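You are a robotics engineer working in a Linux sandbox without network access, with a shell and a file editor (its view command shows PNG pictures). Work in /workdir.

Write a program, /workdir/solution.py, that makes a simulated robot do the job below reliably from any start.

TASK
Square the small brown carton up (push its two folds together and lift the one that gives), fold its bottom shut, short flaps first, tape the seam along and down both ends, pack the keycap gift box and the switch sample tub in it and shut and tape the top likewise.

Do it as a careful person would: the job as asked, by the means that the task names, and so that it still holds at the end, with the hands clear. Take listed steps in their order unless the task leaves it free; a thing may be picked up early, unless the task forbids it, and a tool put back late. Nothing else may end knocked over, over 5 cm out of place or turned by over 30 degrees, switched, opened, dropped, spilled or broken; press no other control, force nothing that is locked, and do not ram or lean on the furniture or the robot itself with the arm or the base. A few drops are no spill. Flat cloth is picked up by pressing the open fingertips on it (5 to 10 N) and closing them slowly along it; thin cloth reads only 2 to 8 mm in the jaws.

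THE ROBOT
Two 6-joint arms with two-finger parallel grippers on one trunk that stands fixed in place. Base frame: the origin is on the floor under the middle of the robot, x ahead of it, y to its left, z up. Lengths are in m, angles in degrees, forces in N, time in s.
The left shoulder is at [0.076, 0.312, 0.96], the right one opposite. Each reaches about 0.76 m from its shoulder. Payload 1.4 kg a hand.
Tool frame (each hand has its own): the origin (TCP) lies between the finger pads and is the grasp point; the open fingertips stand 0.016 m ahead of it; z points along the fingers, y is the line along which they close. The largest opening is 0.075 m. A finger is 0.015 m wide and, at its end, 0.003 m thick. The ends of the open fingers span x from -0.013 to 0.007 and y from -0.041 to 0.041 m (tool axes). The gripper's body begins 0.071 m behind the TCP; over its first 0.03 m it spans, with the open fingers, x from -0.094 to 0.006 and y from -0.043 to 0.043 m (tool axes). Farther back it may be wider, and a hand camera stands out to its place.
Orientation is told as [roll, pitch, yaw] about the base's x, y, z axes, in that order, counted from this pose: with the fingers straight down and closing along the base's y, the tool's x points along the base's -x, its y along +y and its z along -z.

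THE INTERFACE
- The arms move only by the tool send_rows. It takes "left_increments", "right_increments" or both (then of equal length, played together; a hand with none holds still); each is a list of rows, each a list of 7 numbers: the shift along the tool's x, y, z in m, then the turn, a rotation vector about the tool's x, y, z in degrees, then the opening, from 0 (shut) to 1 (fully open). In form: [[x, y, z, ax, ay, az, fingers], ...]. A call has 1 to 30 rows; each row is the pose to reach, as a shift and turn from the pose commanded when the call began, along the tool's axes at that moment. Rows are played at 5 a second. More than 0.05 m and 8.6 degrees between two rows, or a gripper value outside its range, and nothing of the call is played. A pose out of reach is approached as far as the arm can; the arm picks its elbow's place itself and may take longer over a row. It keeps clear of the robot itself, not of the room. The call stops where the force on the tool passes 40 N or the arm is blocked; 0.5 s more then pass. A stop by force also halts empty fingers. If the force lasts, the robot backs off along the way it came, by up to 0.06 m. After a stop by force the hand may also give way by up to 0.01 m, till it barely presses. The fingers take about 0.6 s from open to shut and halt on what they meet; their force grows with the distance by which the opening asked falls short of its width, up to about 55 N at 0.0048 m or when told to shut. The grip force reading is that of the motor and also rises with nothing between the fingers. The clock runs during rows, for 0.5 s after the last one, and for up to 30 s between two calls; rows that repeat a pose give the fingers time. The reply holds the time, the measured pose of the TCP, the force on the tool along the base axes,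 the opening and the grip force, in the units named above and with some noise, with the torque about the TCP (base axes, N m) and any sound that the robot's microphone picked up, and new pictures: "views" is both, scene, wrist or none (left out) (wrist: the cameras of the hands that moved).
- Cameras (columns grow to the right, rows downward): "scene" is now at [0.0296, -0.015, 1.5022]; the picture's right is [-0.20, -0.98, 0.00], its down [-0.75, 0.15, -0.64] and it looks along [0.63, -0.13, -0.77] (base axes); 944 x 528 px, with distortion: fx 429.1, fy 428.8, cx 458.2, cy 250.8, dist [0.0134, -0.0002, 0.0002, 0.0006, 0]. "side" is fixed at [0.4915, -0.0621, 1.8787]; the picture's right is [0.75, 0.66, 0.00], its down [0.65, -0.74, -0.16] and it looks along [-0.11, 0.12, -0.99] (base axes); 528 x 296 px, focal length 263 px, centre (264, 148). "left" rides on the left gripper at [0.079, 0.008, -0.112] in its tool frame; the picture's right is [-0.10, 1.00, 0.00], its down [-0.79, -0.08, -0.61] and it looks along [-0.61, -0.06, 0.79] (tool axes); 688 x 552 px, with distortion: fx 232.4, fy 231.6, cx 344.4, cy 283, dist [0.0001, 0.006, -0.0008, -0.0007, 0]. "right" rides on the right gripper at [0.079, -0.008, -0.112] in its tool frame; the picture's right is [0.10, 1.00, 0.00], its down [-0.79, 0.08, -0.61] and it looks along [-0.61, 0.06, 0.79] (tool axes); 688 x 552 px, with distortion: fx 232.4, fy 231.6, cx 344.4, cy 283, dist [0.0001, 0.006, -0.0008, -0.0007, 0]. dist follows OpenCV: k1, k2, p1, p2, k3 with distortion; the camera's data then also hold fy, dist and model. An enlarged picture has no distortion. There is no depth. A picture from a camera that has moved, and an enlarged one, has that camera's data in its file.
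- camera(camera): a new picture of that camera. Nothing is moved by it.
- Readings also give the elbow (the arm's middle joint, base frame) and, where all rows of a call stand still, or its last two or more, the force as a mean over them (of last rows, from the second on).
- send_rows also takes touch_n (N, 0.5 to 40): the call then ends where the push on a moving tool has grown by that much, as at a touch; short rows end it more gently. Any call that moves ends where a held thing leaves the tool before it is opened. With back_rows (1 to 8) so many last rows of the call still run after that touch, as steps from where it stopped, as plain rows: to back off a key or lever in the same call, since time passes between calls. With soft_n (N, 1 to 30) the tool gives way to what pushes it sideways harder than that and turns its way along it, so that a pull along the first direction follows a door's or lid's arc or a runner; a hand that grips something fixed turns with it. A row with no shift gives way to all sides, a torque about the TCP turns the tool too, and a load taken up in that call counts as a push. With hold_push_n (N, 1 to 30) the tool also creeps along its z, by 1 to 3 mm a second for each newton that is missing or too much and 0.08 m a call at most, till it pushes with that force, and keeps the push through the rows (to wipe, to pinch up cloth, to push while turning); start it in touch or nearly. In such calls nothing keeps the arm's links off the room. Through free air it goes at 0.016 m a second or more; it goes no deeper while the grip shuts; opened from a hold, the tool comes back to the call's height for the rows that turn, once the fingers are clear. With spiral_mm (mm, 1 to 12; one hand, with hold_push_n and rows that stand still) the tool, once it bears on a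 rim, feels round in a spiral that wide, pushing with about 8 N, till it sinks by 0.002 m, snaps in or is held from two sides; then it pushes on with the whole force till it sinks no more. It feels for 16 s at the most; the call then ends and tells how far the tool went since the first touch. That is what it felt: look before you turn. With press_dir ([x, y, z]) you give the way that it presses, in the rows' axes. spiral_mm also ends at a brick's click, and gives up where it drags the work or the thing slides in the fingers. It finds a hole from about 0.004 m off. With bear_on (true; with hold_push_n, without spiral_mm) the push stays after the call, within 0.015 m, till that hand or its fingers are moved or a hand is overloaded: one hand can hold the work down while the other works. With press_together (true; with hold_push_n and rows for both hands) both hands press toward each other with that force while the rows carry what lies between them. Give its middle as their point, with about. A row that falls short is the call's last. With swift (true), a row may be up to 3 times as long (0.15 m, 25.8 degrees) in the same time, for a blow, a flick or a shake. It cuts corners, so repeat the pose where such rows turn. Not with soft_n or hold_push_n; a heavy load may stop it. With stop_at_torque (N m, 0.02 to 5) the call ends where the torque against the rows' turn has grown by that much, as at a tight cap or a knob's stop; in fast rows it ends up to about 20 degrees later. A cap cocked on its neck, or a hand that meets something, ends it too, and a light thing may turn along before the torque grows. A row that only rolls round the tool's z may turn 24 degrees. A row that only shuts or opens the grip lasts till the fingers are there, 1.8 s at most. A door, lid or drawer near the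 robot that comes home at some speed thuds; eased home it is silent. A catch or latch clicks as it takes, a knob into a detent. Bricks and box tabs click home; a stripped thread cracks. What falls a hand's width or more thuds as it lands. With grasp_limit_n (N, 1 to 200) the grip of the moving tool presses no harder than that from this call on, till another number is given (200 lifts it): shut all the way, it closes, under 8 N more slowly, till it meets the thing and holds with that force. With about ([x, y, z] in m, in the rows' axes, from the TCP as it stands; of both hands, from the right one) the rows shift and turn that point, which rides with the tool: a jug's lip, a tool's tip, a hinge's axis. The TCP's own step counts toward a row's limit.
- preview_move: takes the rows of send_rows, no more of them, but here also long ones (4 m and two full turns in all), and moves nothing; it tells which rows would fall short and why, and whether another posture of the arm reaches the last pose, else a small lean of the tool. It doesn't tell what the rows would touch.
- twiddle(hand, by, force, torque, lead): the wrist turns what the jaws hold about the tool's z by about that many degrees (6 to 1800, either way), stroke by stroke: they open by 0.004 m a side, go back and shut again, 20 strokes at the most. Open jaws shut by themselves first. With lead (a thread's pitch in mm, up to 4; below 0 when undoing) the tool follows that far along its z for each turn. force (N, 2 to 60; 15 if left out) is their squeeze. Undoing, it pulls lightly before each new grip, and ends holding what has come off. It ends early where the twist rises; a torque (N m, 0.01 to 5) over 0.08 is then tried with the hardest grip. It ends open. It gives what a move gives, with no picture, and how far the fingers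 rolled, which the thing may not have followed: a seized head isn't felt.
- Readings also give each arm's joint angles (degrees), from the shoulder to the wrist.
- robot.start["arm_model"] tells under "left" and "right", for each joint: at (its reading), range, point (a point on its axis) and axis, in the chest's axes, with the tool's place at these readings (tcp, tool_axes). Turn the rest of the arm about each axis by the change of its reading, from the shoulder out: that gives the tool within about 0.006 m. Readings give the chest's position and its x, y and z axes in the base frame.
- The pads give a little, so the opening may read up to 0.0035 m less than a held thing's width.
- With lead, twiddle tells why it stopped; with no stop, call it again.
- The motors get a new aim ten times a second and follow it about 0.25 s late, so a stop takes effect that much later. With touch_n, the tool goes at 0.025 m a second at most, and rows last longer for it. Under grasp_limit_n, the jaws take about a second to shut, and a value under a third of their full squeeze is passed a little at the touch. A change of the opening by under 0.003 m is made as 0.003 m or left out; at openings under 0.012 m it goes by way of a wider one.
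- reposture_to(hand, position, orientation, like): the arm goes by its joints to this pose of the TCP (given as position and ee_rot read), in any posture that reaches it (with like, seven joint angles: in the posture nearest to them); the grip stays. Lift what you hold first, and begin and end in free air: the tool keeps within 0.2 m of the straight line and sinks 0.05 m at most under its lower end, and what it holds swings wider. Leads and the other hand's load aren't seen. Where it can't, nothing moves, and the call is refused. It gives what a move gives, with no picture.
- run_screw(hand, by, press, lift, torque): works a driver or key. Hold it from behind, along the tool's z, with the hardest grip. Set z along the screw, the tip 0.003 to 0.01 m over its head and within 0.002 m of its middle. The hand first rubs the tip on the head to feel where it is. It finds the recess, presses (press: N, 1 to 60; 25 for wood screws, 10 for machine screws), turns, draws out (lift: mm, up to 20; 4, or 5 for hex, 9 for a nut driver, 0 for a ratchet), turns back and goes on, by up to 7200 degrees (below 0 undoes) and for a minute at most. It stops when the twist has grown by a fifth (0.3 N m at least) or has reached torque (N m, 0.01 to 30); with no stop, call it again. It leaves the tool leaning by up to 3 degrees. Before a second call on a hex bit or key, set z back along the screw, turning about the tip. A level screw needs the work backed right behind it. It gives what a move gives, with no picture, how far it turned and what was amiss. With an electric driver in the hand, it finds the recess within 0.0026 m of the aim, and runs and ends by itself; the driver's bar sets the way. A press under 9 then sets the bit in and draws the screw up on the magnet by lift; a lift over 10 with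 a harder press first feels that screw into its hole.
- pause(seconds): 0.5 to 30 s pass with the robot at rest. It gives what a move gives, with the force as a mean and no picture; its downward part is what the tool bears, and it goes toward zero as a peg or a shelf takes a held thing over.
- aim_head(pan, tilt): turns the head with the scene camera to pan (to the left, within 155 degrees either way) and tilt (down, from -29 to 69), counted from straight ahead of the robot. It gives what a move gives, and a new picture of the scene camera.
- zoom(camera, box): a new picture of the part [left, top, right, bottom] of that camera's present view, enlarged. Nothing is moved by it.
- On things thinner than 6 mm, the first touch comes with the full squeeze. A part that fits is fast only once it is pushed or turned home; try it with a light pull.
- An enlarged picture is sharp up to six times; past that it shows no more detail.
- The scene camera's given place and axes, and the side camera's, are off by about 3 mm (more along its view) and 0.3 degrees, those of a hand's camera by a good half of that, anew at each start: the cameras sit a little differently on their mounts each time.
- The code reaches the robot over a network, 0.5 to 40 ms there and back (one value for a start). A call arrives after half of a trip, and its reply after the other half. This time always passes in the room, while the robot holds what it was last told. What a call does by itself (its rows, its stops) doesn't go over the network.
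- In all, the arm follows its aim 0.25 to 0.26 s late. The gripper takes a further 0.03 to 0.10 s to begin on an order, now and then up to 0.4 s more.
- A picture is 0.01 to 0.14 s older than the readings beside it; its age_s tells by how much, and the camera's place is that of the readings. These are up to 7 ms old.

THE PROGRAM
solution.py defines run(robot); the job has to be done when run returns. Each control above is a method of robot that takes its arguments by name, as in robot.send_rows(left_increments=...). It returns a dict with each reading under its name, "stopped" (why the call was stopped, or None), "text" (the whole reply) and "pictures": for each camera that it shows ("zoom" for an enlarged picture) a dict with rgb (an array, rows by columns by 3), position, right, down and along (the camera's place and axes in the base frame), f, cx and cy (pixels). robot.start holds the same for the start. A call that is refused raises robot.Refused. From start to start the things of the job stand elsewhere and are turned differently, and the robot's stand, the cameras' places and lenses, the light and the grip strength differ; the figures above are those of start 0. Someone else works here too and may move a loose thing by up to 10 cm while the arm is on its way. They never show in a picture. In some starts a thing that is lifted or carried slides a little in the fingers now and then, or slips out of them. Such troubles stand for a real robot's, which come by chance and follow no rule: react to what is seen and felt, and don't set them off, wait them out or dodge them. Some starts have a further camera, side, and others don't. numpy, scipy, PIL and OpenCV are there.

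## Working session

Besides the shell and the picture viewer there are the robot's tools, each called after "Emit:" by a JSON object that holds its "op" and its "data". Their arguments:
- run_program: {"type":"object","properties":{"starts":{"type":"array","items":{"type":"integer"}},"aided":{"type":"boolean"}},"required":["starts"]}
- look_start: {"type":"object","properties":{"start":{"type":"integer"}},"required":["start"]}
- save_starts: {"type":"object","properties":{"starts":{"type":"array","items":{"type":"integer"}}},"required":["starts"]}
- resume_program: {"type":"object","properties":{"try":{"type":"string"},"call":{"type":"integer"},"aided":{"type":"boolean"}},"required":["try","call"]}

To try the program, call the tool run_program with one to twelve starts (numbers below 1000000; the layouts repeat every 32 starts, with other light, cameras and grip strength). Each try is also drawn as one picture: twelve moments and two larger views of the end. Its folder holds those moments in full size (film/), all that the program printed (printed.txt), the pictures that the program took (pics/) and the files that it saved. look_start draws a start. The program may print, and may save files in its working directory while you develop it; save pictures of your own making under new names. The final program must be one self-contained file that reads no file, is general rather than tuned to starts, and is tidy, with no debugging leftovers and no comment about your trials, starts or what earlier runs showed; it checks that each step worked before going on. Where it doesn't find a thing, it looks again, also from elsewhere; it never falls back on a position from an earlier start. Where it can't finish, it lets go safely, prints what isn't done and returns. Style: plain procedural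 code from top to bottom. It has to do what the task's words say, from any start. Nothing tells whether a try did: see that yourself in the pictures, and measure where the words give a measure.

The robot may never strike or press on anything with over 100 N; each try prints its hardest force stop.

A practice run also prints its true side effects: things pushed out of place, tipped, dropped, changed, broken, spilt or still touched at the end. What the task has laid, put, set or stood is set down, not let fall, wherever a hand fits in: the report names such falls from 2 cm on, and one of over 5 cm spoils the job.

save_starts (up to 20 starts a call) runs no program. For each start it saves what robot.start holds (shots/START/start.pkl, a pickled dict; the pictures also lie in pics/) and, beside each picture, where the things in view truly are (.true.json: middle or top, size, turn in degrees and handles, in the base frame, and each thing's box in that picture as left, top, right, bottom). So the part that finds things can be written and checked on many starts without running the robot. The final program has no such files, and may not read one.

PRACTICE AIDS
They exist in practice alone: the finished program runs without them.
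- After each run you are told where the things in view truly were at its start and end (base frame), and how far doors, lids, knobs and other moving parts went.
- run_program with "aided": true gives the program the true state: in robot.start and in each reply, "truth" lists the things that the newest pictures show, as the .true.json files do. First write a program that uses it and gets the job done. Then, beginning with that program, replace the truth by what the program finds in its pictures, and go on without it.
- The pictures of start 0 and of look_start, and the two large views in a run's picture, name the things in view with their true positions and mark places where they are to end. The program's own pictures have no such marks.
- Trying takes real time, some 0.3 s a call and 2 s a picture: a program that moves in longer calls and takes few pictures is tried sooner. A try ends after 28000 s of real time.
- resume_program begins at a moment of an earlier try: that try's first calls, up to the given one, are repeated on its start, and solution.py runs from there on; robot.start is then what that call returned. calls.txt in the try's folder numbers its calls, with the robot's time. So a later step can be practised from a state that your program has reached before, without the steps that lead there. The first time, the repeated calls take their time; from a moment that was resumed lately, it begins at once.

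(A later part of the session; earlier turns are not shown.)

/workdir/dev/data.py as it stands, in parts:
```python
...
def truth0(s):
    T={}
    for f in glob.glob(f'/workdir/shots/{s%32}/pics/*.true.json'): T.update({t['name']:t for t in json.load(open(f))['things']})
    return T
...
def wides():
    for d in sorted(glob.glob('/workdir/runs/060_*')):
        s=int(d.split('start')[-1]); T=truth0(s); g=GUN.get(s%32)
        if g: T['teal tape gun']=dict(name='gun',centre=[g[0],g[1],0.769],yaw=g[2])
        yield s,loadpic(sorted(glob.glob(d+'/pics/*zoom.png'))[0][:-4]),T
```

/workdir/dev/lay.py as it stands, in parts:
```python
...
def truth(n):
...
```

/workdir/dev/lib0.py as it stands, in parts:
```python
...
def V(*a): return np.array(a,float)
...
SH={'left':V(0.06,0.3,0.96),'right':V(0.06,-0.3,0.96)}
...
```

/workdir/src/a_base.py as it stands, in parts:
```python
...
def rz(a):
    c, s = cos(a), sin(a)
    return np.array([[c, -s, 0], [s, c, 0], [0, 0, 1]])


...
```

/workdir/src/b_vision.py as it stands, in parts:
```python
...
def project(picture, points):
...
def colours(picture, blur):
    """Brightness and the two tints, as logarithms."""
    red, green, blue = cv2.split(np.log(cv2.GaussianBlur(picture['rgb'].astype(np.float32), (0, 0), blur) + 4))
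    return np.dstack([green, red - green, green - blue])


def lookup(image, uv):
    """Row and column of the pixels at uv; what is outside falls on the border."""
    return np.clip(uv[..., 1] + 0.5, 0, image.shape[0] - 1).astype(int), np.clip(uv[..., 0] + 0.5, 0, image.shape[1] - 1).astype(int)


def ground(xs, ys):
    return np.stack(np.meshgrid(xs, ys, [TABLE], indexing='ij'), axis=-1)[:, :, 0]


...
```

```bash
cd /workdir; cat dev/vis.py dev/data.py dev/cal.py dev/cal2.py dev/dry.py dev/res.py dev/mont.py; ls runs | tail -5; ls runs/060* runs/060*/*  | head -60
```

```text
import sys,time,glob,os,pickle,json,numpy as np,cv2
_src=''.join(open(f'/workdir/src/{f}.py').read() for f in ('a_base','b_vision'))
exec(compile(_src,'src','exec'))
from off import loadpic,rundir,out
np.set_printoptions(precision=3,suppress=True,linewidth=200)
NS=SimpleNamespace
def draw(p,items,k=1):
    im=cv2.resize(p['rgb'],None,fx=k,fy=k,interpolation=cv2.INTER_CUBIC) if k!=1 else p['rgb'].copy()
    for name,t in items:
        for u in project(p,samples(p,model(name,t)[0])[0][0]): cv2.circle(im,tuple(((u+0.5)*k-0.5).round().astype(int)),1,(0,0,255),-1)
    return im
from off import *
def truth0(s):
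    T={}
    for f in glob.glob(f'/workdir/shots/{s%32}/pics/*.true.json'): T.update({t['name']:t for t in json.load(open(f))['things']})
    return T
GUN={6:None,26:(0.508,-0.607,-1),30:(0.492,-0.476,13),19:(0.443,-0.511,15)}
def wides():
    for d in sorted(glob.glob('/workdir/runs/060_*')):
        s=int(d.split('start')[-1]); T=truth0(s); g=GUN.get(s%32)
        if g: T['teal tape gun']=dict(name='gun',centre=[g[0],g[1],0.769],yaw=g[2])
        yield s,loadpic(sorted(glob.glob(d+'/pics/*zoom.png'))[0][:-4]),T
from off import *
import sys
def views(run):
    d=rundir(run); L=pickle.load(open(d+'/log.pkl','rb')); out=[]; last=None
    cams=[l for l in L if l[1]=='camera']; fs=sorted(f for f in glob.glob(d+'/pics/*.png') if not os.path.basename(f).startswith('000') and ('left' in f[-10:] or 'right' in f[-10:]))
    prev={}
    for l in L:
        if l[1]=='send_rows': last=l[3]
        if l[1]=='camera':
            p=loadpic(fs[len(out)][:-4]); h=l[2]['camera']; p.update(h=h,p=np.array(last[h+'_position']),R=rpy(*last[h+'_ee_rot']),q=np.delete(last[h+'_joint angles'],2)); out.append(p)
    ref=loadpic(glob.glob(d+'/pics/*zoom.png')[0][:-4]); T=[t for t in L[2][3].get('truth') or L[3][3]['truth'] if t['name']=='small brown carton'][0]
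    return ref,out,T
def ground(T,edge,res):
    Y=rz(T['yaw']+90); A=V(*T['centre'][:2],0)+Y@V(0,0.11,0)
    x,y=np.meshgrid(np.arange(edge+0.004,edge+0.36,res),np.arange(-0.33,0.33,res)+A[1]-0.185,indexing='ij'); P=np.dstack([x,y,0*x])
    L=(P-A)@Y; s=-L[...,1]; on=(abs(L[...,0])<0.127)&(s>0)&(s<0.372)
    P[...,2]=np.where(on,np.interp(s,[0,0.15,0.1501,0.37],[0.747,0.752,0.7527,0.7527]),0.74)
    return P,on,(x<edge+0.34)|on
def moved(v,d):
    Q=rotv(d[3:]); w=dict(v); w['position']=v['p']+d[:3]+Q@(v['position']-v['p'])
    for k in ('right','down','along'): w[k]=Q@v[k]
    return w
def ortho(v,P):
    u=project(v,P).astype(np.float32); H,W=v['rgb'].shape[:2]
    ok=((P-v['position'])@v['along']>0.03)&(u[...,0]>2)&(u[...,0]<W-3)&(u[...,1]>2)&(u[...,1]<H-3)
    if 'h' in v: ok&=~((u[...,1]>235)&(abs(u[...,0]-344)<np.interp(u[...,1],[235,350,440,470],[100,215,200,140])))
    if 'log' not in v: v['log']=np.log(cv2.GaussianBlur(v['rgb'].astype(np.float32),(0,0),0.6 if 'h' in v else 1.2)+8)
    I=cv2.remap(v['log'],u[...,0],u[...,1],cv2.INTER_LINEAR)
    return I,ok
def band(I,ok,s):
    w=ok.astype(np.float32)[...,None]; g=lambda a,k:cv2.GaussianBlur(a*w,(0,0),k)/(cv2.GaussianBlur(w,(0,0),k)[...,None]+1e-4)
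    F=np.dstack([I[...,1],3*(I[...,0]-I[...,1]),2*(I[...,1]-I[...,2])]).astype(np.float32)
    B=g(F,s)-g(F,3*s); return B/np.sqrt(g(np.repeat((B*B).sum(2,keepdims=True),3,2),4*s)+0.02**2)
def step(ref,v,P,valid,d,s):
    A,oa=ortho(ref,P); w=moved(v,d); B,ob=ortho(w,P); v['log']=w['log']; ok=oa&ob&valid
    r=P-w['position']; ok&=-r[...,2]/np.linalg.norm(r,axis=2)>0.3
    A=band(A,ok,s); B=band(B,ok,s); res=P[1,0,0]-P[0,0,0]; gx,gy=[(np.gradient(A,axis=k)+np.gradient(B,axis=k))/2/res for k in (0,1)]
    sel=cv2.erode(ok.astype(np.uint8),np.ones((5,5),np.uint8))>0; sel[1::2]=False; sel[:,1::2]=False
    r=r[sel]; X=P[sel]-v['p']-d[:3]; D=[np.broadcast_to(e,r.shape) for e in np.eye(3)]+[np.cross(e,X)*np.pi/180 for e in np.eye(3)]
    D=np.stack([m[:,:2]-r[:,:2]*(m[:,2]/r[:,2])[:,None] for m in D],2)
    J=gx[sel][:,:,None]*D[:,None,0]+gy[sel][:,:,None]*D[:,None,1]; e=(B-A)[sel]
    wt=1/(1+cv2.GaussianBlur(((A-B)**2).sum(2),(0,0),2*s)[sel]/0.3)**2
    J=(J*np.sqrt(wt)[:,None,None]).reshape(-1,6); e2=(e*np.sqrt(wt)[:,None]).ravel()
    return J.T@J/s**2,J.T@e2/s**2,(A[sel]*B[sel]).sum()/np.sqrt((A[sel]**2).sum()*(B[sel]**2).sum()+1e-9),A,B,ok
def fit(ref,v,T,edge,d0=np.zeros(6),scales=(0.016,0.008,0.004,0.002,0.001)):
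    d=d0.copy(); pr=np.diag(1/V(.015,.015,.015,4,4,4)**2)
    for res in scales:
        P,on,valid=ground(T,edge,res/2 if res>0.001 else res); s=2 if res>0.001 else 1.3
        for it in range(8):
            Hs,g,c,A,B,ok=step(ref,v,P,valid,d,s); x=np.linalg.solve(Hs+pr,g-pr@(d-d0)); d[:3]+=x[:3]; d[3:]=logr(rotv(x[3:])@rotv(d[3:]))
            if abs(x[:3]).max()<res/30: break
    return d,c,Hs
if __name__=='__main__':
    run=sys.argv[1]; edge=float(sys.argv[2]); ref,Vs,T=views(run); R=[]
    for v in Vs:
        d,c,Hs=fit(ref,v,T,edge); print(v['h'][0],v['q'].round(),'d',(d[:3]*1000).round(1),d[3:].round(1),'tool',(v['R'].T@d[3:]).round(1),'c',round(c,2),flush=True); R.append((v['h'],v['q'],v['p'],v['R'],d,c,Hs))
    pickle.dump(R,open(f'/workdir/tmp/cal_{run}.pkl','wb'))
from off import *
for run in ('59_18','59_3','59_7'):
    R=pickle.load(open(f'/workdir/tmp/cal_{run}.pkl','rb'))
    for h in HANDS:
        D=[r for r in R if r[0]==h]; 
        def design(r,mode):
            q=aik(h,r[2],r[3])[0]; J=jac(h,q); J[:3]*=np.pi/180
            cols=[J,np.eye(6)[:,:3]]
            if mode>0:
                p,Q=r[2],r[3]; cg=p-0.11*Q[:,2]-0.03*Q[:,0]; W=np.r_[-UP,np.cross(cg-p,-UP)]; tau=jac(h,q).T@W
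                cols.append((J*tau)[:,1:])
            return np.hstack(cols)
        for mode in (0,1):
            sig=V(*[.001]*3,*[.2]*3); A=np.vstack([design(r,mode)/sig[:,None] for r in D]); b=np.concatenate([r[4]/sig for r in D]); w=np.ones(len(b))
            pr=np.diag(1/np.r_[[4]*6,[.004]*3,[5]*5][:A.shape[1]]**2)
            for it in range(10):
                x=np.linalg.solve(A.T@(A*w[:,None])+pr,A.T@(b*w)); e=(b-A@x).reshape(-1,6); w=np.repeat(1/(1+(e**2).mean(1)/4),6)
            e=e*sig; print(run,h,mode,'q',x[:6].round(1),'t',(x[6:9]*1000).round(1),x[9:].round(1),'\n    med res',(np.median(abs(e),0)*V(1000,1000,1000,1,1,1)).round(2),'max',(abs(e).max(0)*V(1000,1000,1000,1,1,1)).round(1),'c',np.round([r[5] for r in D],1) if mode==0 else '')
"""Kinematic dry run of solution.py: dry.py START  or  dry.py RUN CALL (state from that run's log)"""
import sys,runpy,json,copy,io,contextlib
from off import *
class Refused(Exception): pass
class Fake:
    Refused=Refused
    def __init__(s,st): s.start=st; s.r=dict(st); s.n=0; s.pose={h:(np.array(st[h+'_position']),rpy(*st[h+'_ee_rot'])) for h in HANDS}; s.t=0; s.trace=[]
    def rep(s):
        s.n+=1; r=dict(s.r); r['text']='t: 0'; r['t']=round(s.t,1)
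        for h in HANDS:
            r[h+'_position']=list(s.pose[h][0]); r[h+'_ee_rot']=list(to_rpy(s.pose[h][1])); q=aik(h,*s.pose[h])[0]; r[h+'_joint angles']=list(np.insert(q,2,0))
        r['pictures']=dict(s.start['pictures']); r['pictures']['zoom']=r['pictures']['scene']; return r
    def send_rows(s,**k):
        for h in HANDS:
            rows=k.get(h+'_increments')
            if rows is None: continue
            assert 1<=len(rows)<=30
            p,R=s.pose[h]; a=np.zeros(3); A=np.eye(3); f=3 if k.get('swift') else 1
            for w in rows:
                b=np.array(w[:3]); B=rotv(w[3:6])
                if np.linalg.norm(b-a)>0.05*f or np.linalg.norm(logr(B@A.T))>8.6*f: raise Refused('step too long')
                a,A=b,B; s.trace.append((h,p+R@a,R@A,w[6]))
            s.pose[h]=(p+R@a,R@A); s.r[h+'_opening']=w[6]*0.075; n=len(rows)
        s.t+=n*0.2+0.5
        return s.rep()
    def reposture_to(s,hand,position,orientation,**k): s.pose[hand]=(np.array(position),rpy(*orientation)); return s.rep()
    def __getattr__(s,n): return lambda **k: s.rep()
if len(sys.argv)==2:
    n=sys.argv[1]; st=pickle.load(open(f'/workdir/shots/{n}/start.pkl','rb')); T={}
    for f in glob.glob(f'/workdir/shots/{n}/pics/*.true.json'):
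        for t in json.load(open(f))['things']: T[t['name']]=t
    st['truth']=list(T.values())
else:
    from res import state
    st,cmd=state(sys.argv[1],int(sys.argv[2]))
os.chdir('/workdir/tmp'); f=Fake(st); buf=io.StringIO()
try:
    with contextlib.redirect_stdout(buf): runpy.run_path('/workdir/solution.py')['run'](f)
    print('dry ok',f.n,'calls',round(f.t),'s; margins',{h:round(min([aik(*t[:3])[1] for t in f.trace if t[0]==h] or [99])) for h in HANDS})
except Exception as e:
    import traceback; print('\n'.join(buf.getvalue().split('\n')[-4:])); print(''.join(l for l in traceback.format_exc().splitlines(True) if 'solution' in l),repr(e)); sys.exit(1)
"""res.py RUN CALL: append the commanded state at that call to solution.py (follows resumed runs back)"""
import sys
from off import *
def fulllog(run):
    d=rundir(run); L=pickle.load(open(d+'/log.pkl','rb')); src=open(d+'/solution.py').read()
    import re; m=re.search(r'^#FROM (\S+) (\d+)',src,re.M)
    if m: L=fulllog(m.group(1))[:int(m.group(2))]+L
    return L
def state(run,call):
    s=int(rundir(run).split('start')[-1]); st=pickle.load(open(f'/workdir/shots/{s%32}/start.pkl','rb'))
    cmd={h:[np.array(st[h+'_position']),rpy(*st[h+'_ee_rot']),1] for h in HANDS}
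    for f in glob.glob(f'/workdir/shots/{s%32}/pics/*.true.json'): KNOWN.update({t['name']:t for t in json.load(open(f))['things']})
    for n,name,kw,r,dt in fulllog(run)[:call]:
        KNOWN.update({t['name']:t for t in r.get('truth') or []})
        st.update(r)
        if name!='send_rows': continue
        for h in HANDS:
            w=kw.get(h+'_increments')
            if not w: continue
            p,R,o=cmd[h]; cmd[h]=[p+R@w[-1][:3],R@rotv(w[-1][3:6]),w[-1][6]]
            if r['stopped'] or h+' hand out of reach' in r['text']: cmd[h][:2]=np.array(r[h+'_position']),rpy(*r[h+'_ee_rot'])
    return st,cmd
if __name__=='__main__':
    st,cmd=state(sys.argv[1],int(sys.argv[2]))
    open('/workdir/solution.py','a').write(f"\n#FROM {sys.argv[1]} {sys.argv[2]}\nRESUME={ {h:(c[0].tolist(),logr(c[1]).tolist(),c[2]) for h,c in cmd.items()} }\nKNOWN0={ {k:v for k,v in KNOWN.items() if 'shirt' not in k} }\n")
import sys,glob,os
from PIL import Image, ImageDraw
# usage: mont.py run|last cols width pattern...
run=sys.argv[1]
d=sorted(glob.glob('/workdir/runs/*'),key=lambda s:int(os.path.basename(s).split('_')[0]))
n=run.split('_'); d=d[-1] if run=='last' else [x for x in d if int(os.path.basename(x).split('_')[0])==int(n[0]) and (len(n)==1 or x.endswith('start'+n[1]))][0]
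cols=int(sys.argv[2]); w=int(sys.argv[3]); fs=[]
for p in sys.argv[4:]:
    fs+=sorted(glob.glob(d+'/'+(p if '/' in p else 'pics/'+p+'*.png')))
ims=[Image.open(f).convert('RGB') for f in fs]
ims=[i.resize((w,int(i.height*w/i.width)),Image.LANCZOS) for i in ims]
rows=[ims[i:i+cols] for i in range(0,len(ims),cols)]
W=Image.new('RGB',(w*cols,sum(max(i.height for i in r) for r in rows))); y=0; k=0
for r in rows:
    for j,i in enumerate(r):
        D=ImageDraw.Draw(i); D.rectangle([0,0,90,12],fill=(0,0,0)); D.text((2,0),os.path.basename(fs[k])[:-4],fill=(255,255,0)); k+=1
        W.paste(i,(j*w,y))
    y+=max(i.height for i in r)
W.save('/workdir/tmp/m.jpg',quality=88); print(d,len(fs),W.size)
060_start26
060_start6
060_start63
060_start7
060_start94
runs/060_start0/calls.txt
runs/060_start0/film.png
runs/060_start0/printed.txt
runs/060_start0/solution.py
runs/060_start0/truth.pkl
runs/060_start115/calls.txt
runs/060_start115/film.png
runs/060_start115/printed.txt
runs/060_start115/solution.py
runs/060_start115/truth.pkl
runs/060_start14/calls.txt
runs/060_start14/film.png
runs/060_start14/printed.txt
runs/060_start14/solution.py
runs/060_start14/truth.pkl
runs/060_start16/calls.txt
runs/060_start16/film.png
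runs/060_start16/printed.txt
runs/060_start16/solution.py
runs/060_start16/truth.pkl
runs/060_start23/calls.txt
runs/060_start23/film.png
runs/060_start23/printed.txt
runs/060_start23/solution.py
runs/060_start23/truth.pkl
runs/060_start26/calls.txt
runs/060_start26/film.png
runs/060_start26/printed.txt
runs/060_start26/solution.py
runs/060_start26/truth.pkl
runs/060_start6/calls.txt
runs/060_start6/film.png
runs/060_start6/printed.txt
runs/060_start6/solution.py
runs/060_start6/truth.pkl
runs/060_start63/calls.txt
runs/060_start63/film.png
runs/060_start63/printed.txt
runs/060_start63/solution.py
runs/060_start63/truth.pkl
runs/060_start7/calls.txt
runs/060_start7/film.png
runs/060_start7/printed.txt
runs/060_start7/solution.py
runs/060_start7/truth.pkl
runs/060_start94/calls.txt
runs/060_start94/film.png
runs/060_start94/printed.txt
runs/060_start94/solution.py
runs/060_start94/truth.pkl

runs/060_start0:
calls.txt
film
film.png
pics
printed.txt
solution.py
truth.pkl
```

```bash
cd /workdir; du -sh runs; df -h . | tail -1
```

```text
839M	runs
/dev/vda        252G  2.4G   79G   3% /
```

```bash
cd /workdir/dev; cat off.py | head -40; cat > lay2.py <<'E'
from data import *
EDGE={s:e for e,l in {0.23:(2,3,14,16,19,25,30),0.28:(1,13,17,18,23,26,27,29),0.33:(0,4,5,8,9,10,11,12,20,21,22),0.38:(6,7,15,24,28,31)}.items() for s in l}
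if __name__=='__main__':
  for s in range(32):
    T=truth0(s); o=f'{s:2d} e{EDGE[s]}'
    for n in ('small brown carton','keycap gift box','switch sample tub','teal tape gun'):
        t=T.get(n)
        if not t: o+=' |     -        '; continue
        c=np.array(t['centre']); y=t['yaw']
        if 'carton' in n: y+=90; c=c+rz(y)@V(0,-0.075,0)
        o+=f" | {c[0]*1000:.0f} {c[1]*1000:4.0f} {y:4.0f}"
        if 'box' in n or 'tub' in n: d=c-SH['left']; o+=f" r{np.hypot(*d[:2])*100:.0f}"+(f" d{(y-np.degrees(np.arctan2(d[1],d[0]))+90)%180-90:3.0f}" if 'box' in n else '')
    sh=[t['centre'][1] for n,t in T.items() if 'shirt' in n]
    print(o,'| sh',round(min(sh),2) if sh else '')
E
python3 lay2.py; python3 - <<'E'
import pickle,glob
for r in ('054','057','058','059_start3'):
    d=glob.glob(f'/workdir/runs/{r}*')[0]; L=pickle.load(open(d+'/log.pkl','rb')); t=[l[3]['t'] for l in L if 't' in l[3]]
    print(r,len(L),'sim',round(t[-1]-t[0]),'real moves',round(sum(l[4] for l in L[1:] if l[1] not in('camera','zoom'))),'pics',len([l for l in L if l[1] in('camera','zoom')]),round(sum(l[4] for l in L[1:] if l[1] in('camera','zoom'))))
E
```

```text
from lib0 import *
st=pickle.load(open('/workdir/shots/0/start.pkl','rb')); M=st['arm_model']
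import glob,os
def rundir(n):
    d=sorted(glob.glob('/workdir/runs/*'),key=lambda s:int(os.path.basename(s).split('_')[0]))
    if n=='last': return d[-1]
    n=str(n).split('_'); return [x for x in d if int(os.path.basename(x).split('_')[0])==int(n[0]) and (len(n)==1 or x.endswith('start'+n[1]))][0]
def pic(n,name): return loadpic(rundir(n)+'/pics/'+name)
def rect(p,o,a,b,ra,rb,res=0.0005,grid=0.02):
    A=np.arange(ra[0],ra[1],res); B=np.arange(rb[1],rb[0],-res)
    P=np.array(o)+A[None,:,None]*np.array(a)+B[:,None,None]*np.array(b)
    u=project(p,P).astype(np.float32)
    im=cv2.remap(p['rgb'],u[...,0],u[...,1],cv2.INTER_LINEAR)
    if grid:
        ov=im.copy()
        for x in np.arange(np.ceil(ra[0]/grid)*grid,ra[1],grid):
            c=int((x-ra[0])/res); cv2.line(ov,(c,0),(c,len(B)),(255,255,255),1); cv2.putText(im,f'{x*1000:.0f}',(c+2,10),0,0.35,(255,255,0)); cv2.putText(ov,f'{x*1000:.0f}',(c+2,10),0,0.35,(255,255,0))
        for y in np.arange(np.ceil(rb[0]/grid)*grid,rb[1],grid):
            c=int((rb[1]-y)/res); cv2.line(ov,(0,c),(len(A),c),(255,255,255),1); cv2.putText(im,f'{y*1000:.0f}',(0,c-2),0,0.35,(255,255,0)); cv2.putText(ov,f'{y*1000:.0f}',(0,c-2),0,0.35,(255,255,0))
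        im=cv2.addWeighted(im,0.75,ov,0.25,0)
    return im
def out(im): cv2.imwrite('/workdir/tmp/m.jpg',im[:,:,::-1],[1,90])
 0 e0.33 | 506 -129  -15 | 503  188  -30 r46 d-16 | 381  189   99 r34 | 527 -454   11 | sh 0.56
 1 e0.28 | 438 -187   20 | 540   85   14 r53 d 38 | 390   71 -151 r40 |     -         | sh 0.51
 2 e0.23 | 405 -100    0 | 365  177 -178 r33 d 24 | 477  259   26 r42 |     -         | sh 0.56
 3 e0.23 | 400 -108   -5 | 382  204 -169 r34 d 28 | 513  301   41 r45 | 473 -458   -2 | sh 0.56
 4 e0.33 | 505 -100    0 | 535  191  -68 r49 d-55 | 437  147 -105 r41 |     -         | sh 0.56
 5 e0.33 | 478 -174   15 | 511   98   -6 r49 d 18 | 359  152   39 r33 |     -         | sh 0.46
 6 e0.38 | 514 -161   17 | 525  163 -159 r48 d 37 | 670   19   27 r67 |     -         | sh 0.41
 7 e0.38 | 516 -163  -14 | 633  107  120 r60 d-41 | 523  134  -35 r49 | 649 -515    4 | sh 0.51
 8 e0.33 | 505 -200    0 | 595  153   46 r55 d 61 | 469  149 -117 r44 | 544 -541   10 | sh 0.46
 9 e0.33 |     -         | 455  164 -170 r42 d 29 | 575   36   82 r58 |     -         | sh 0.46
10 e0.33 | 453  -80    5 | 473  261  171 r41 d -4 | 609  171   23 r56 |     -         | sh 0.6
11 e0.33 |     -         | 583  149 -166 r54 d 30 | 447  144   -8 r42 |     -         | sh 0.56
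12 e0.33 | 464 -183   -8 | 605  106   85 r58 d-75 | 490   88 -166 r48 |     -         | sh 0.41
13 e0.28 | 437 -286   -4 | 478  118   12 r46 d 36 | 404   19 -163 r44 |     -         | sh 0.41
14 e0.23 | 405 -200    0 | 445   97 -132 r44 d 76 | 281  104  153 r30 | 444 -541   10 | sh 0.46
15 e0.38 | 518 -276   -8 | 555   28  103 r56 d-48 | 497  143  -79 r46 |     -         | sh 0.41
16 e0.23 | 389 -313    6 | 400  -67  170 r50 d 37 | 543   -9  -24 r57 | 462 -605   -3 | sh 0.41
17 e0.28 | 455 -200    0 | 540  149 -149 r50 d 48 | 587   27  156 r59 | 494 -541   10 | sh 0.46
18 e0.28 | 477 -193    1 | 510  196 -162 r46 d 31 | 338  175  173 r30 | 554 -506    3 | sh 0.51
19 e0.23 | 438 -172    2 | 432  155  126 r40 d-33 | 293  189   29 r26 |     -         | sh 0.51
20 e0.33 | 505 -200    0 | 416  146    9 r39 d 32 | 590   40   36 r59 |     -         | sh 0.46
21 e0.33 |     -         | 541   70 -154 r53 d 52 | 407   69 -164 r42 |     -         | sh 
22 e0.33 | 520 -141   18 | 467  147  178 r43 d 19 | 680   23  140 r68 |     -         | sh 0.46
23 e0.28 | 455  -50    0 | 380  306  168 r32 d-13 | 421  221  -16 r37 | 494 -391   10 | sh 0.6
24 e0.38 | 518 -249   18 | 602  100   96 r58 d-64 | 494   98   42 r48 |     -         | sh 0.41
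25 e0.23 | 414 -192    6 | 427  109  -72 r41 d-45 | 334   75  -85 r35 | 457 -563    8 | sh 0.46
26 e0.28 | 490 -237    5 | 346   38  -98 r39 d-56 | 455  142   70 r43 |     -         | sh 0.41
27 e0.28 | 392  -98    6 | 385  183   59 r35 d 79 | 547  151 -153 r51 | 492 -451   -2 | sh 0.56
28 e0.38 | 529 -173   22 | 573  173    3 r53 d 17 | 502   91   15 r49 | 568 -491   10 | sh 0.51
29 e0.28 | 434 -207   -3 | 434   82   84 r43 d-66 | 636   43  -69 r63 | 472 -571    4 | sh 0.46
30 e0.23 | 376 -121   18 | 328  211  102 r28 d-60 | 520   62   52 r52 |     -         | sh 0.56
31 e0.38 | 486 -267    0 | 556   95   47 r54 d 69 | 489  -21  127 r54 |     -         | sh 0.41
054 32 sim 26 real moves 39 pics 16 15
057 27 sim 25 real moves 30 pics 14 14
058 47 sim 155 real moves 145 pics 16 17
059_start3 62 sim 78 real moves 42 pics 29 27
```

```bash
cd /workdir; for d in runs/059* runs/060*; do echo $d $(stat -c %y $d/printed.txt | cut -c12-19) $(tail -1 $d/calls.txt | cut -c1-80); done; sed -n 1,5p runs/060_start0/calls.txt; python3 - <<'E'
import pickle,glob
for d in sorted(glob.glob('/workdir/runs/059*')):
    L=pickle.load(open(d+'/log.pkl','rb')); print(d,round(sum(l[4] for l in L)))
T=pickle.load(open('/workdir/runs/060_start6/truth.pkl','rb')); print(type(T), str(T)[:1500])
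E
```

```text
runs/059_start18 20:54:14 62 79.9 s send_rows
runs/059_start3 20:54:14 62 78.7 s send_rows
runs/059_start7 20:54:14 62 77.7 s send_rows
runs/060_start0 21:16:35 4 5.9 s zoom
runs/060_start115 21:16:18 4 5.9 s zoom
runs/060_start14 21:16:18 4 7.9 s zoom
runs/060_start16 21:16:42 7 6.0 s zoom
runs/060_start23 21:16:50 4 6.4 s zoom
runs/060_start26 21:16:34 4 6.6 s zoom
runs/060_start6 21:16:34 4 6.7 s zoom
runs/060_start63 21:16:18 4 6.6 s zoom
runs/060_start7 21:16:34 4 5.9 s zoom
runs/060_start94 21:16:19 4 8.0 s zoom
1 2.4 s send_rows
2 4.7 s send_rows
3 5.8 s aim_head
4 5.9 s zoom
/workdir/runs/059_start18 70
/workdir/runs/059_start3 69
/workdir/runs/059_start7 68
<class 'list'> [{'name': 'small brown carton', 'centre': [0.492, -0.089, 0.742], 'size': [0.22, 0.101, 0.004], 'yaw': -73.0, 'tilt': 0, 'foot_top_z': [0.74, 0.743]}, {'name': 'keycap gift box', 'centre': [0.525, 0.163, 0.758], 'size': [0.11, 0.052, 0.036], 'yaw': -159.0, 'tilt': 0, 'foot_top_z': [0.74, 0.776]}, {'name': 'small brown carton inside', 'top': [0.45, -0.102, 0.818], 'size': [0.208, 0.138], 'yaw': -73.0}, {'name': 'switch sample tub', 'centre': [0.67, 0.019, 0.761], 'size': [0.053, 0.053, 0.042], 'yaw': 27.0, 'tilt': 0, 'foot_top_z': [0.74, 0.782]}]
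```

```bash
cd /workdir/dev; cat > t1.py <<'E'
from vis import *
from data import wides
from lay2 import EDGE
import matplotlib; matplotlib.use('Agg')
E
cat > t1.py <<'E'
from vis import *
from data import wides
from lay2 import EDGE
xs=np.arange(0.15,0.5,0.001)
for s,p,T in wides():
    im=colours(p,1.0); P=ground(xs,np.arange(-0.45,0.3,0.01)); v=im[lookup(im,project(p,P))]
    step=np.percentile(v[6:,:,0]-v[:-6,:,0],35,axis=1); x=xs[3:-3]
    pk=[i for i in range(1,len(x)-1) if step[i]==step[max(0,i-6):i+7].max() and step[i]>0.04]
    e=np.argmin(abs(xs-EDGE[s%32])); m=np.median(v,axis=1)
    print(s,EDGE[s%32],[(round(x[i],3),round(float(step[i]),2)) for i in pk],'prof',m[e-24:e+13:6,0].round(2))
E
python3 t1.py
```

```text
0 0.33 [(np.float64(0.192), 0.09), (np.float64(0.338), 0.56)] prof [4.88 4.85 4.65 4.71 4.74 4.74 5.37]
115 0.23 [(np.float64(0.239), 0.62)] prof [4.64 4.63 4.63 4.64 4.61 4.59 5.26]
14 0.23 [(np.float64(0.19), 0.59), (np.float64(0.237), 0.54), (np.float64(0.283), 0.05)] prof [5.04 5.03 5.02 5.03 4.56 4.81 5.12]
16 0.23 [(np.float64(0.192), 0.51), (np.float64(0.24), 0.43)] prof [4.88 4.88 4.89 4.89 4.69 4.5  5.02]
23 0.28 [(np.float64(0.19), 0.38), (np.float64(0.286), 0.64)] prof [4.56 4.57 4.58 4.48 4.16 4.42 4.83]
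26 0.28 [(np.float64(0.188), 0.66), (np.float64(0.285), 0.72)] prof [4.9  4.9  4.9  4.26 4.17 4.83 4.91]
6 0.38 [(np.float64(0.184), 0.27), (np.float64(0.365), 0.14), (np.float64(0.382), 0.53)] prof [4.51 4.49 4.78 4.8  4.9  5.41 5.4 ]
63 0.38 [(np.float64(0.195), 0.45), (np.float64(0.349), 0.04)] prof [4.64 4.62 4.58 4.74 4.51 4.46 4.89]
7 0.38 [(np.float64(0.198), 0.51), (np.float64(0.394), 0.52)] prof [4.68 4.72 4.69 4.71 4.53 4.48 4.54]
94 0.23 [(np.float64(0.183), 0.4), (np.float64(0.23), 0.54)] prof [4.8  4.8  4.82 4.47 4.75 5.02 5.01]
```

```bash
cd /workdir; awk '/^def run/,0' runs/054*/solution.py | cut -c1-260 | grep -v '^KNOWN0\|^RESUME'; cut -c1-150 runs/054*/printed.txt | head -40; python3 - <<'E'
import pickle,glob
for r in ('054','058'):
    L=pickle.load(open(glob.glob(f'/workdir/runs/{r}*')[0]+'/log.pkl','rb'))
    for l in L:
        if 'grasp_limit_n' in l[2]: print(r,l[2]['grasp_limit_n'],[l[3][h+k] for h in('left','right') for k in('_opening','_grasp_force')])
    print([k for k in L[1][3].keys()]) if r=='054' else 0
E
```

```text
def run(robot):
    init(robot)
    try:
        look(); c,yaw=upright(); zc=TABLE+0.176; S.load['right']=gunspheres(); boxes((c+0.09*UP,yaw,(0.078,0.113,0.088))); S.boxes.pop('teal tape gun',0)
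        calib(); d=az(yaw+90); top=zc+0.003; o=V(*c[:2],top); Q=np.column_stack([d,np.cross(UP,d),UP]); b=V(0.008,0.002,0); X=0.1255
        def go(x,z,psi,fx=0,fz=0,tries=1,tol=0.004):
            free=V(fx==0,1,fz==0)
            for i in range(tries):
                r=play({'right':chain('right',[gunload(o+Q@(V(x,0,z)+b),gunframe(d,psi),Q@V(fx,0,fz))],0.006,3)})
                if r['stopped'] or 'leant' in r['text']: raise RuntimeError('stop')
                tshow2(f'{x} {z} {psi} {fx} {fz} b={(b*1000).round()}',c,d,top)
                e=(V(x,0,z)-Q.T@((rollerof() if DRY() else trueroller()[0])-o))*free; b[:]=np.clip(b+0.7*e,-0.03,0.03)
                if abs(e).max()<tol: break
            return r['text']
        go(0.07,0.012,35,0,-6); go(0.09,0.012,48,0,-6); go(0.106,0.012,48,0,-6,tries=2); go(0.108,0.012,48,0,-2)
        go(X,0.0,48,-0.5,-0.5); go(X,-0.008,48,-1.5,tries=2); go(X,-0.008,48,-5,tries=2); t=go(X,-0.03,48,-5); t+=go(X,-0.05,48,-5)
        if 'rip' not in t: go(X,-0.05,70,-5); go(X,-0.02,70,-5); go(X,-0.06,70,-5)
        for psi in (42,35,28):
            if 'snap' in go(X,-0.06,psi,-5): break
        go(X+0.02,-0.06,psi); go(X+0.03,-0.06,45); move('right',S.cmd['right'][0]+0.1*UP+0.02*d)
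        move('left',S.cmd['left'][0]+0.07*UP)
        travel('right',*gunload(V(0.45,-0.42,0.85),gunframe(az(120),10)))
        pic=look('done'); zoom_at('scene',pic,o+0.05*d,90)
    finally:
        save()

#FROM 53_18 118
[1]  C=386,-174,866 y-33 t90 Kbf=90.5 Fbf=90.4 Lbf=94.2 Rbf=96.6 Ktf=-4.5 Ftf=5.7 Kw=92.6 Lw=87.4 Rw=87.4
calib [-0.0456 -0.0135 -0.0027] [-0.0163 -0.3448  5.4097]
   >> heard: rip, rip
[3] 0.07 0.012 35 0 -6 b=[8. 2. 0.]: roller 70,1,12 read 74,4,13 psi 37 F 1,-1,6 moved -1,1,0
   >> heard: rip
[5] 0.09 0.012 48 0 -6 b=[8. 1. 0.]: roller 87,2,12 read 92,6,13 psi 51 F -2,3,1 moved -1,1,0
   >> heard: rip
[7] 0.106 0.012 48 0 -6 b=[10. -0.  0.]: roller 106,-3,11 read 110,4,13 psi 51 F -1,1,1 moved -1,1,0
[9] 0.108 0.012 48 0 -2 b=[10.  2.  0.]: roller 112,-4,12 read 115,3,15 psi 51 F 0,-2,-0 moved -1,1,0
[11] 0.1255 0.0 48 -0.5 -0.5 b=[8. 4. 0.]: roller 129,1,-4 read 132,7,-0 psi 50 F -2,0,-3 moved -1,1,0
[13] 0.1255 -0.008 48 -1.5 0 b=[8. 4. 0.]: roller 126,3,-10 read 128,10,-6 psi 51 F -1,0,-3 moved -1,1,0
   >> heard: rip
[15] 0.1255 -0.008 48 -5 0 b=[8. 2. 2.]: roller 125,1,-9 read 124,10,-5 psi 51 F 5,1,-4 moved -1,1,0
   >> heard: rip
[17] 0.1255 -0.03 48 -5 0 b=[8. 1. 3.]: roller 127,-3,-29 read 125,7,-25 psi 50 F 6,-0,-2 moved -1,1,0
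   >> heard: rip
[19] 0.1255 -0.05 48 -5 0 b=[8. 3. 2.]: roller 124,-0,-48 read 126,9,-45 psi 51 F 4,-1,-1 moved -1,1,0
[21] 0.1255 -0.06 42 -5 0 b=[8. 3. 1.]: roller 125,1,-60 read 125,8,-55 psi 45 F 6,-0,-8 moved -1,1,0
   >> heard: snap
[23] 0.1255 -0.06 35 -5 0 b=[8. 2. 1.]: roller 128,-2,-60 read 126,4,-55 psi 36 F 7,1,-4 moved -1,1,0
[25] 0.1455 -0.06 35 0 0 b=[8. 3. 1.]: roller 149,1,-63 read 153,3,-58 psi 36 F -3,3,-6 moved -1,1,0
[27] 0.1555 -0.06 45 0 0 b=[6. 3. 3.]: roller 156,-2,-62 read 161,3,-57 psi 47 F -0,-0,-3 moved -1,1,0
[31] done C=396,-165,866 y-30 t90 Kbf=90.5 Fbf=90.4 Lbf=94.2 Rbf=96.6 Ktf=1.1 Ftf=1.2 Kw=92.6 Lw=87.4 Rw=87.4
['stopped', 'text', 't', 'left_position', 'left_ee_rot', 'left_wrist_force', 'left_torque', 'left_opening', 'left_grasp_force', 'left_joint angles', 'left_elbow', 'right_position', 'right_ee_rot', 'right_wrist_force', 'right_torque', 'right_opening', 'right_grasp_force', 'right_joint angles', 'right_elbow', "right joints allow a turn about the tool's z of", 'chest position', 'chest axes', 'head pan, tilt', 'heard', 'truth']
058 20 [0.0028, 24.1, 0.0, 39.0]
```

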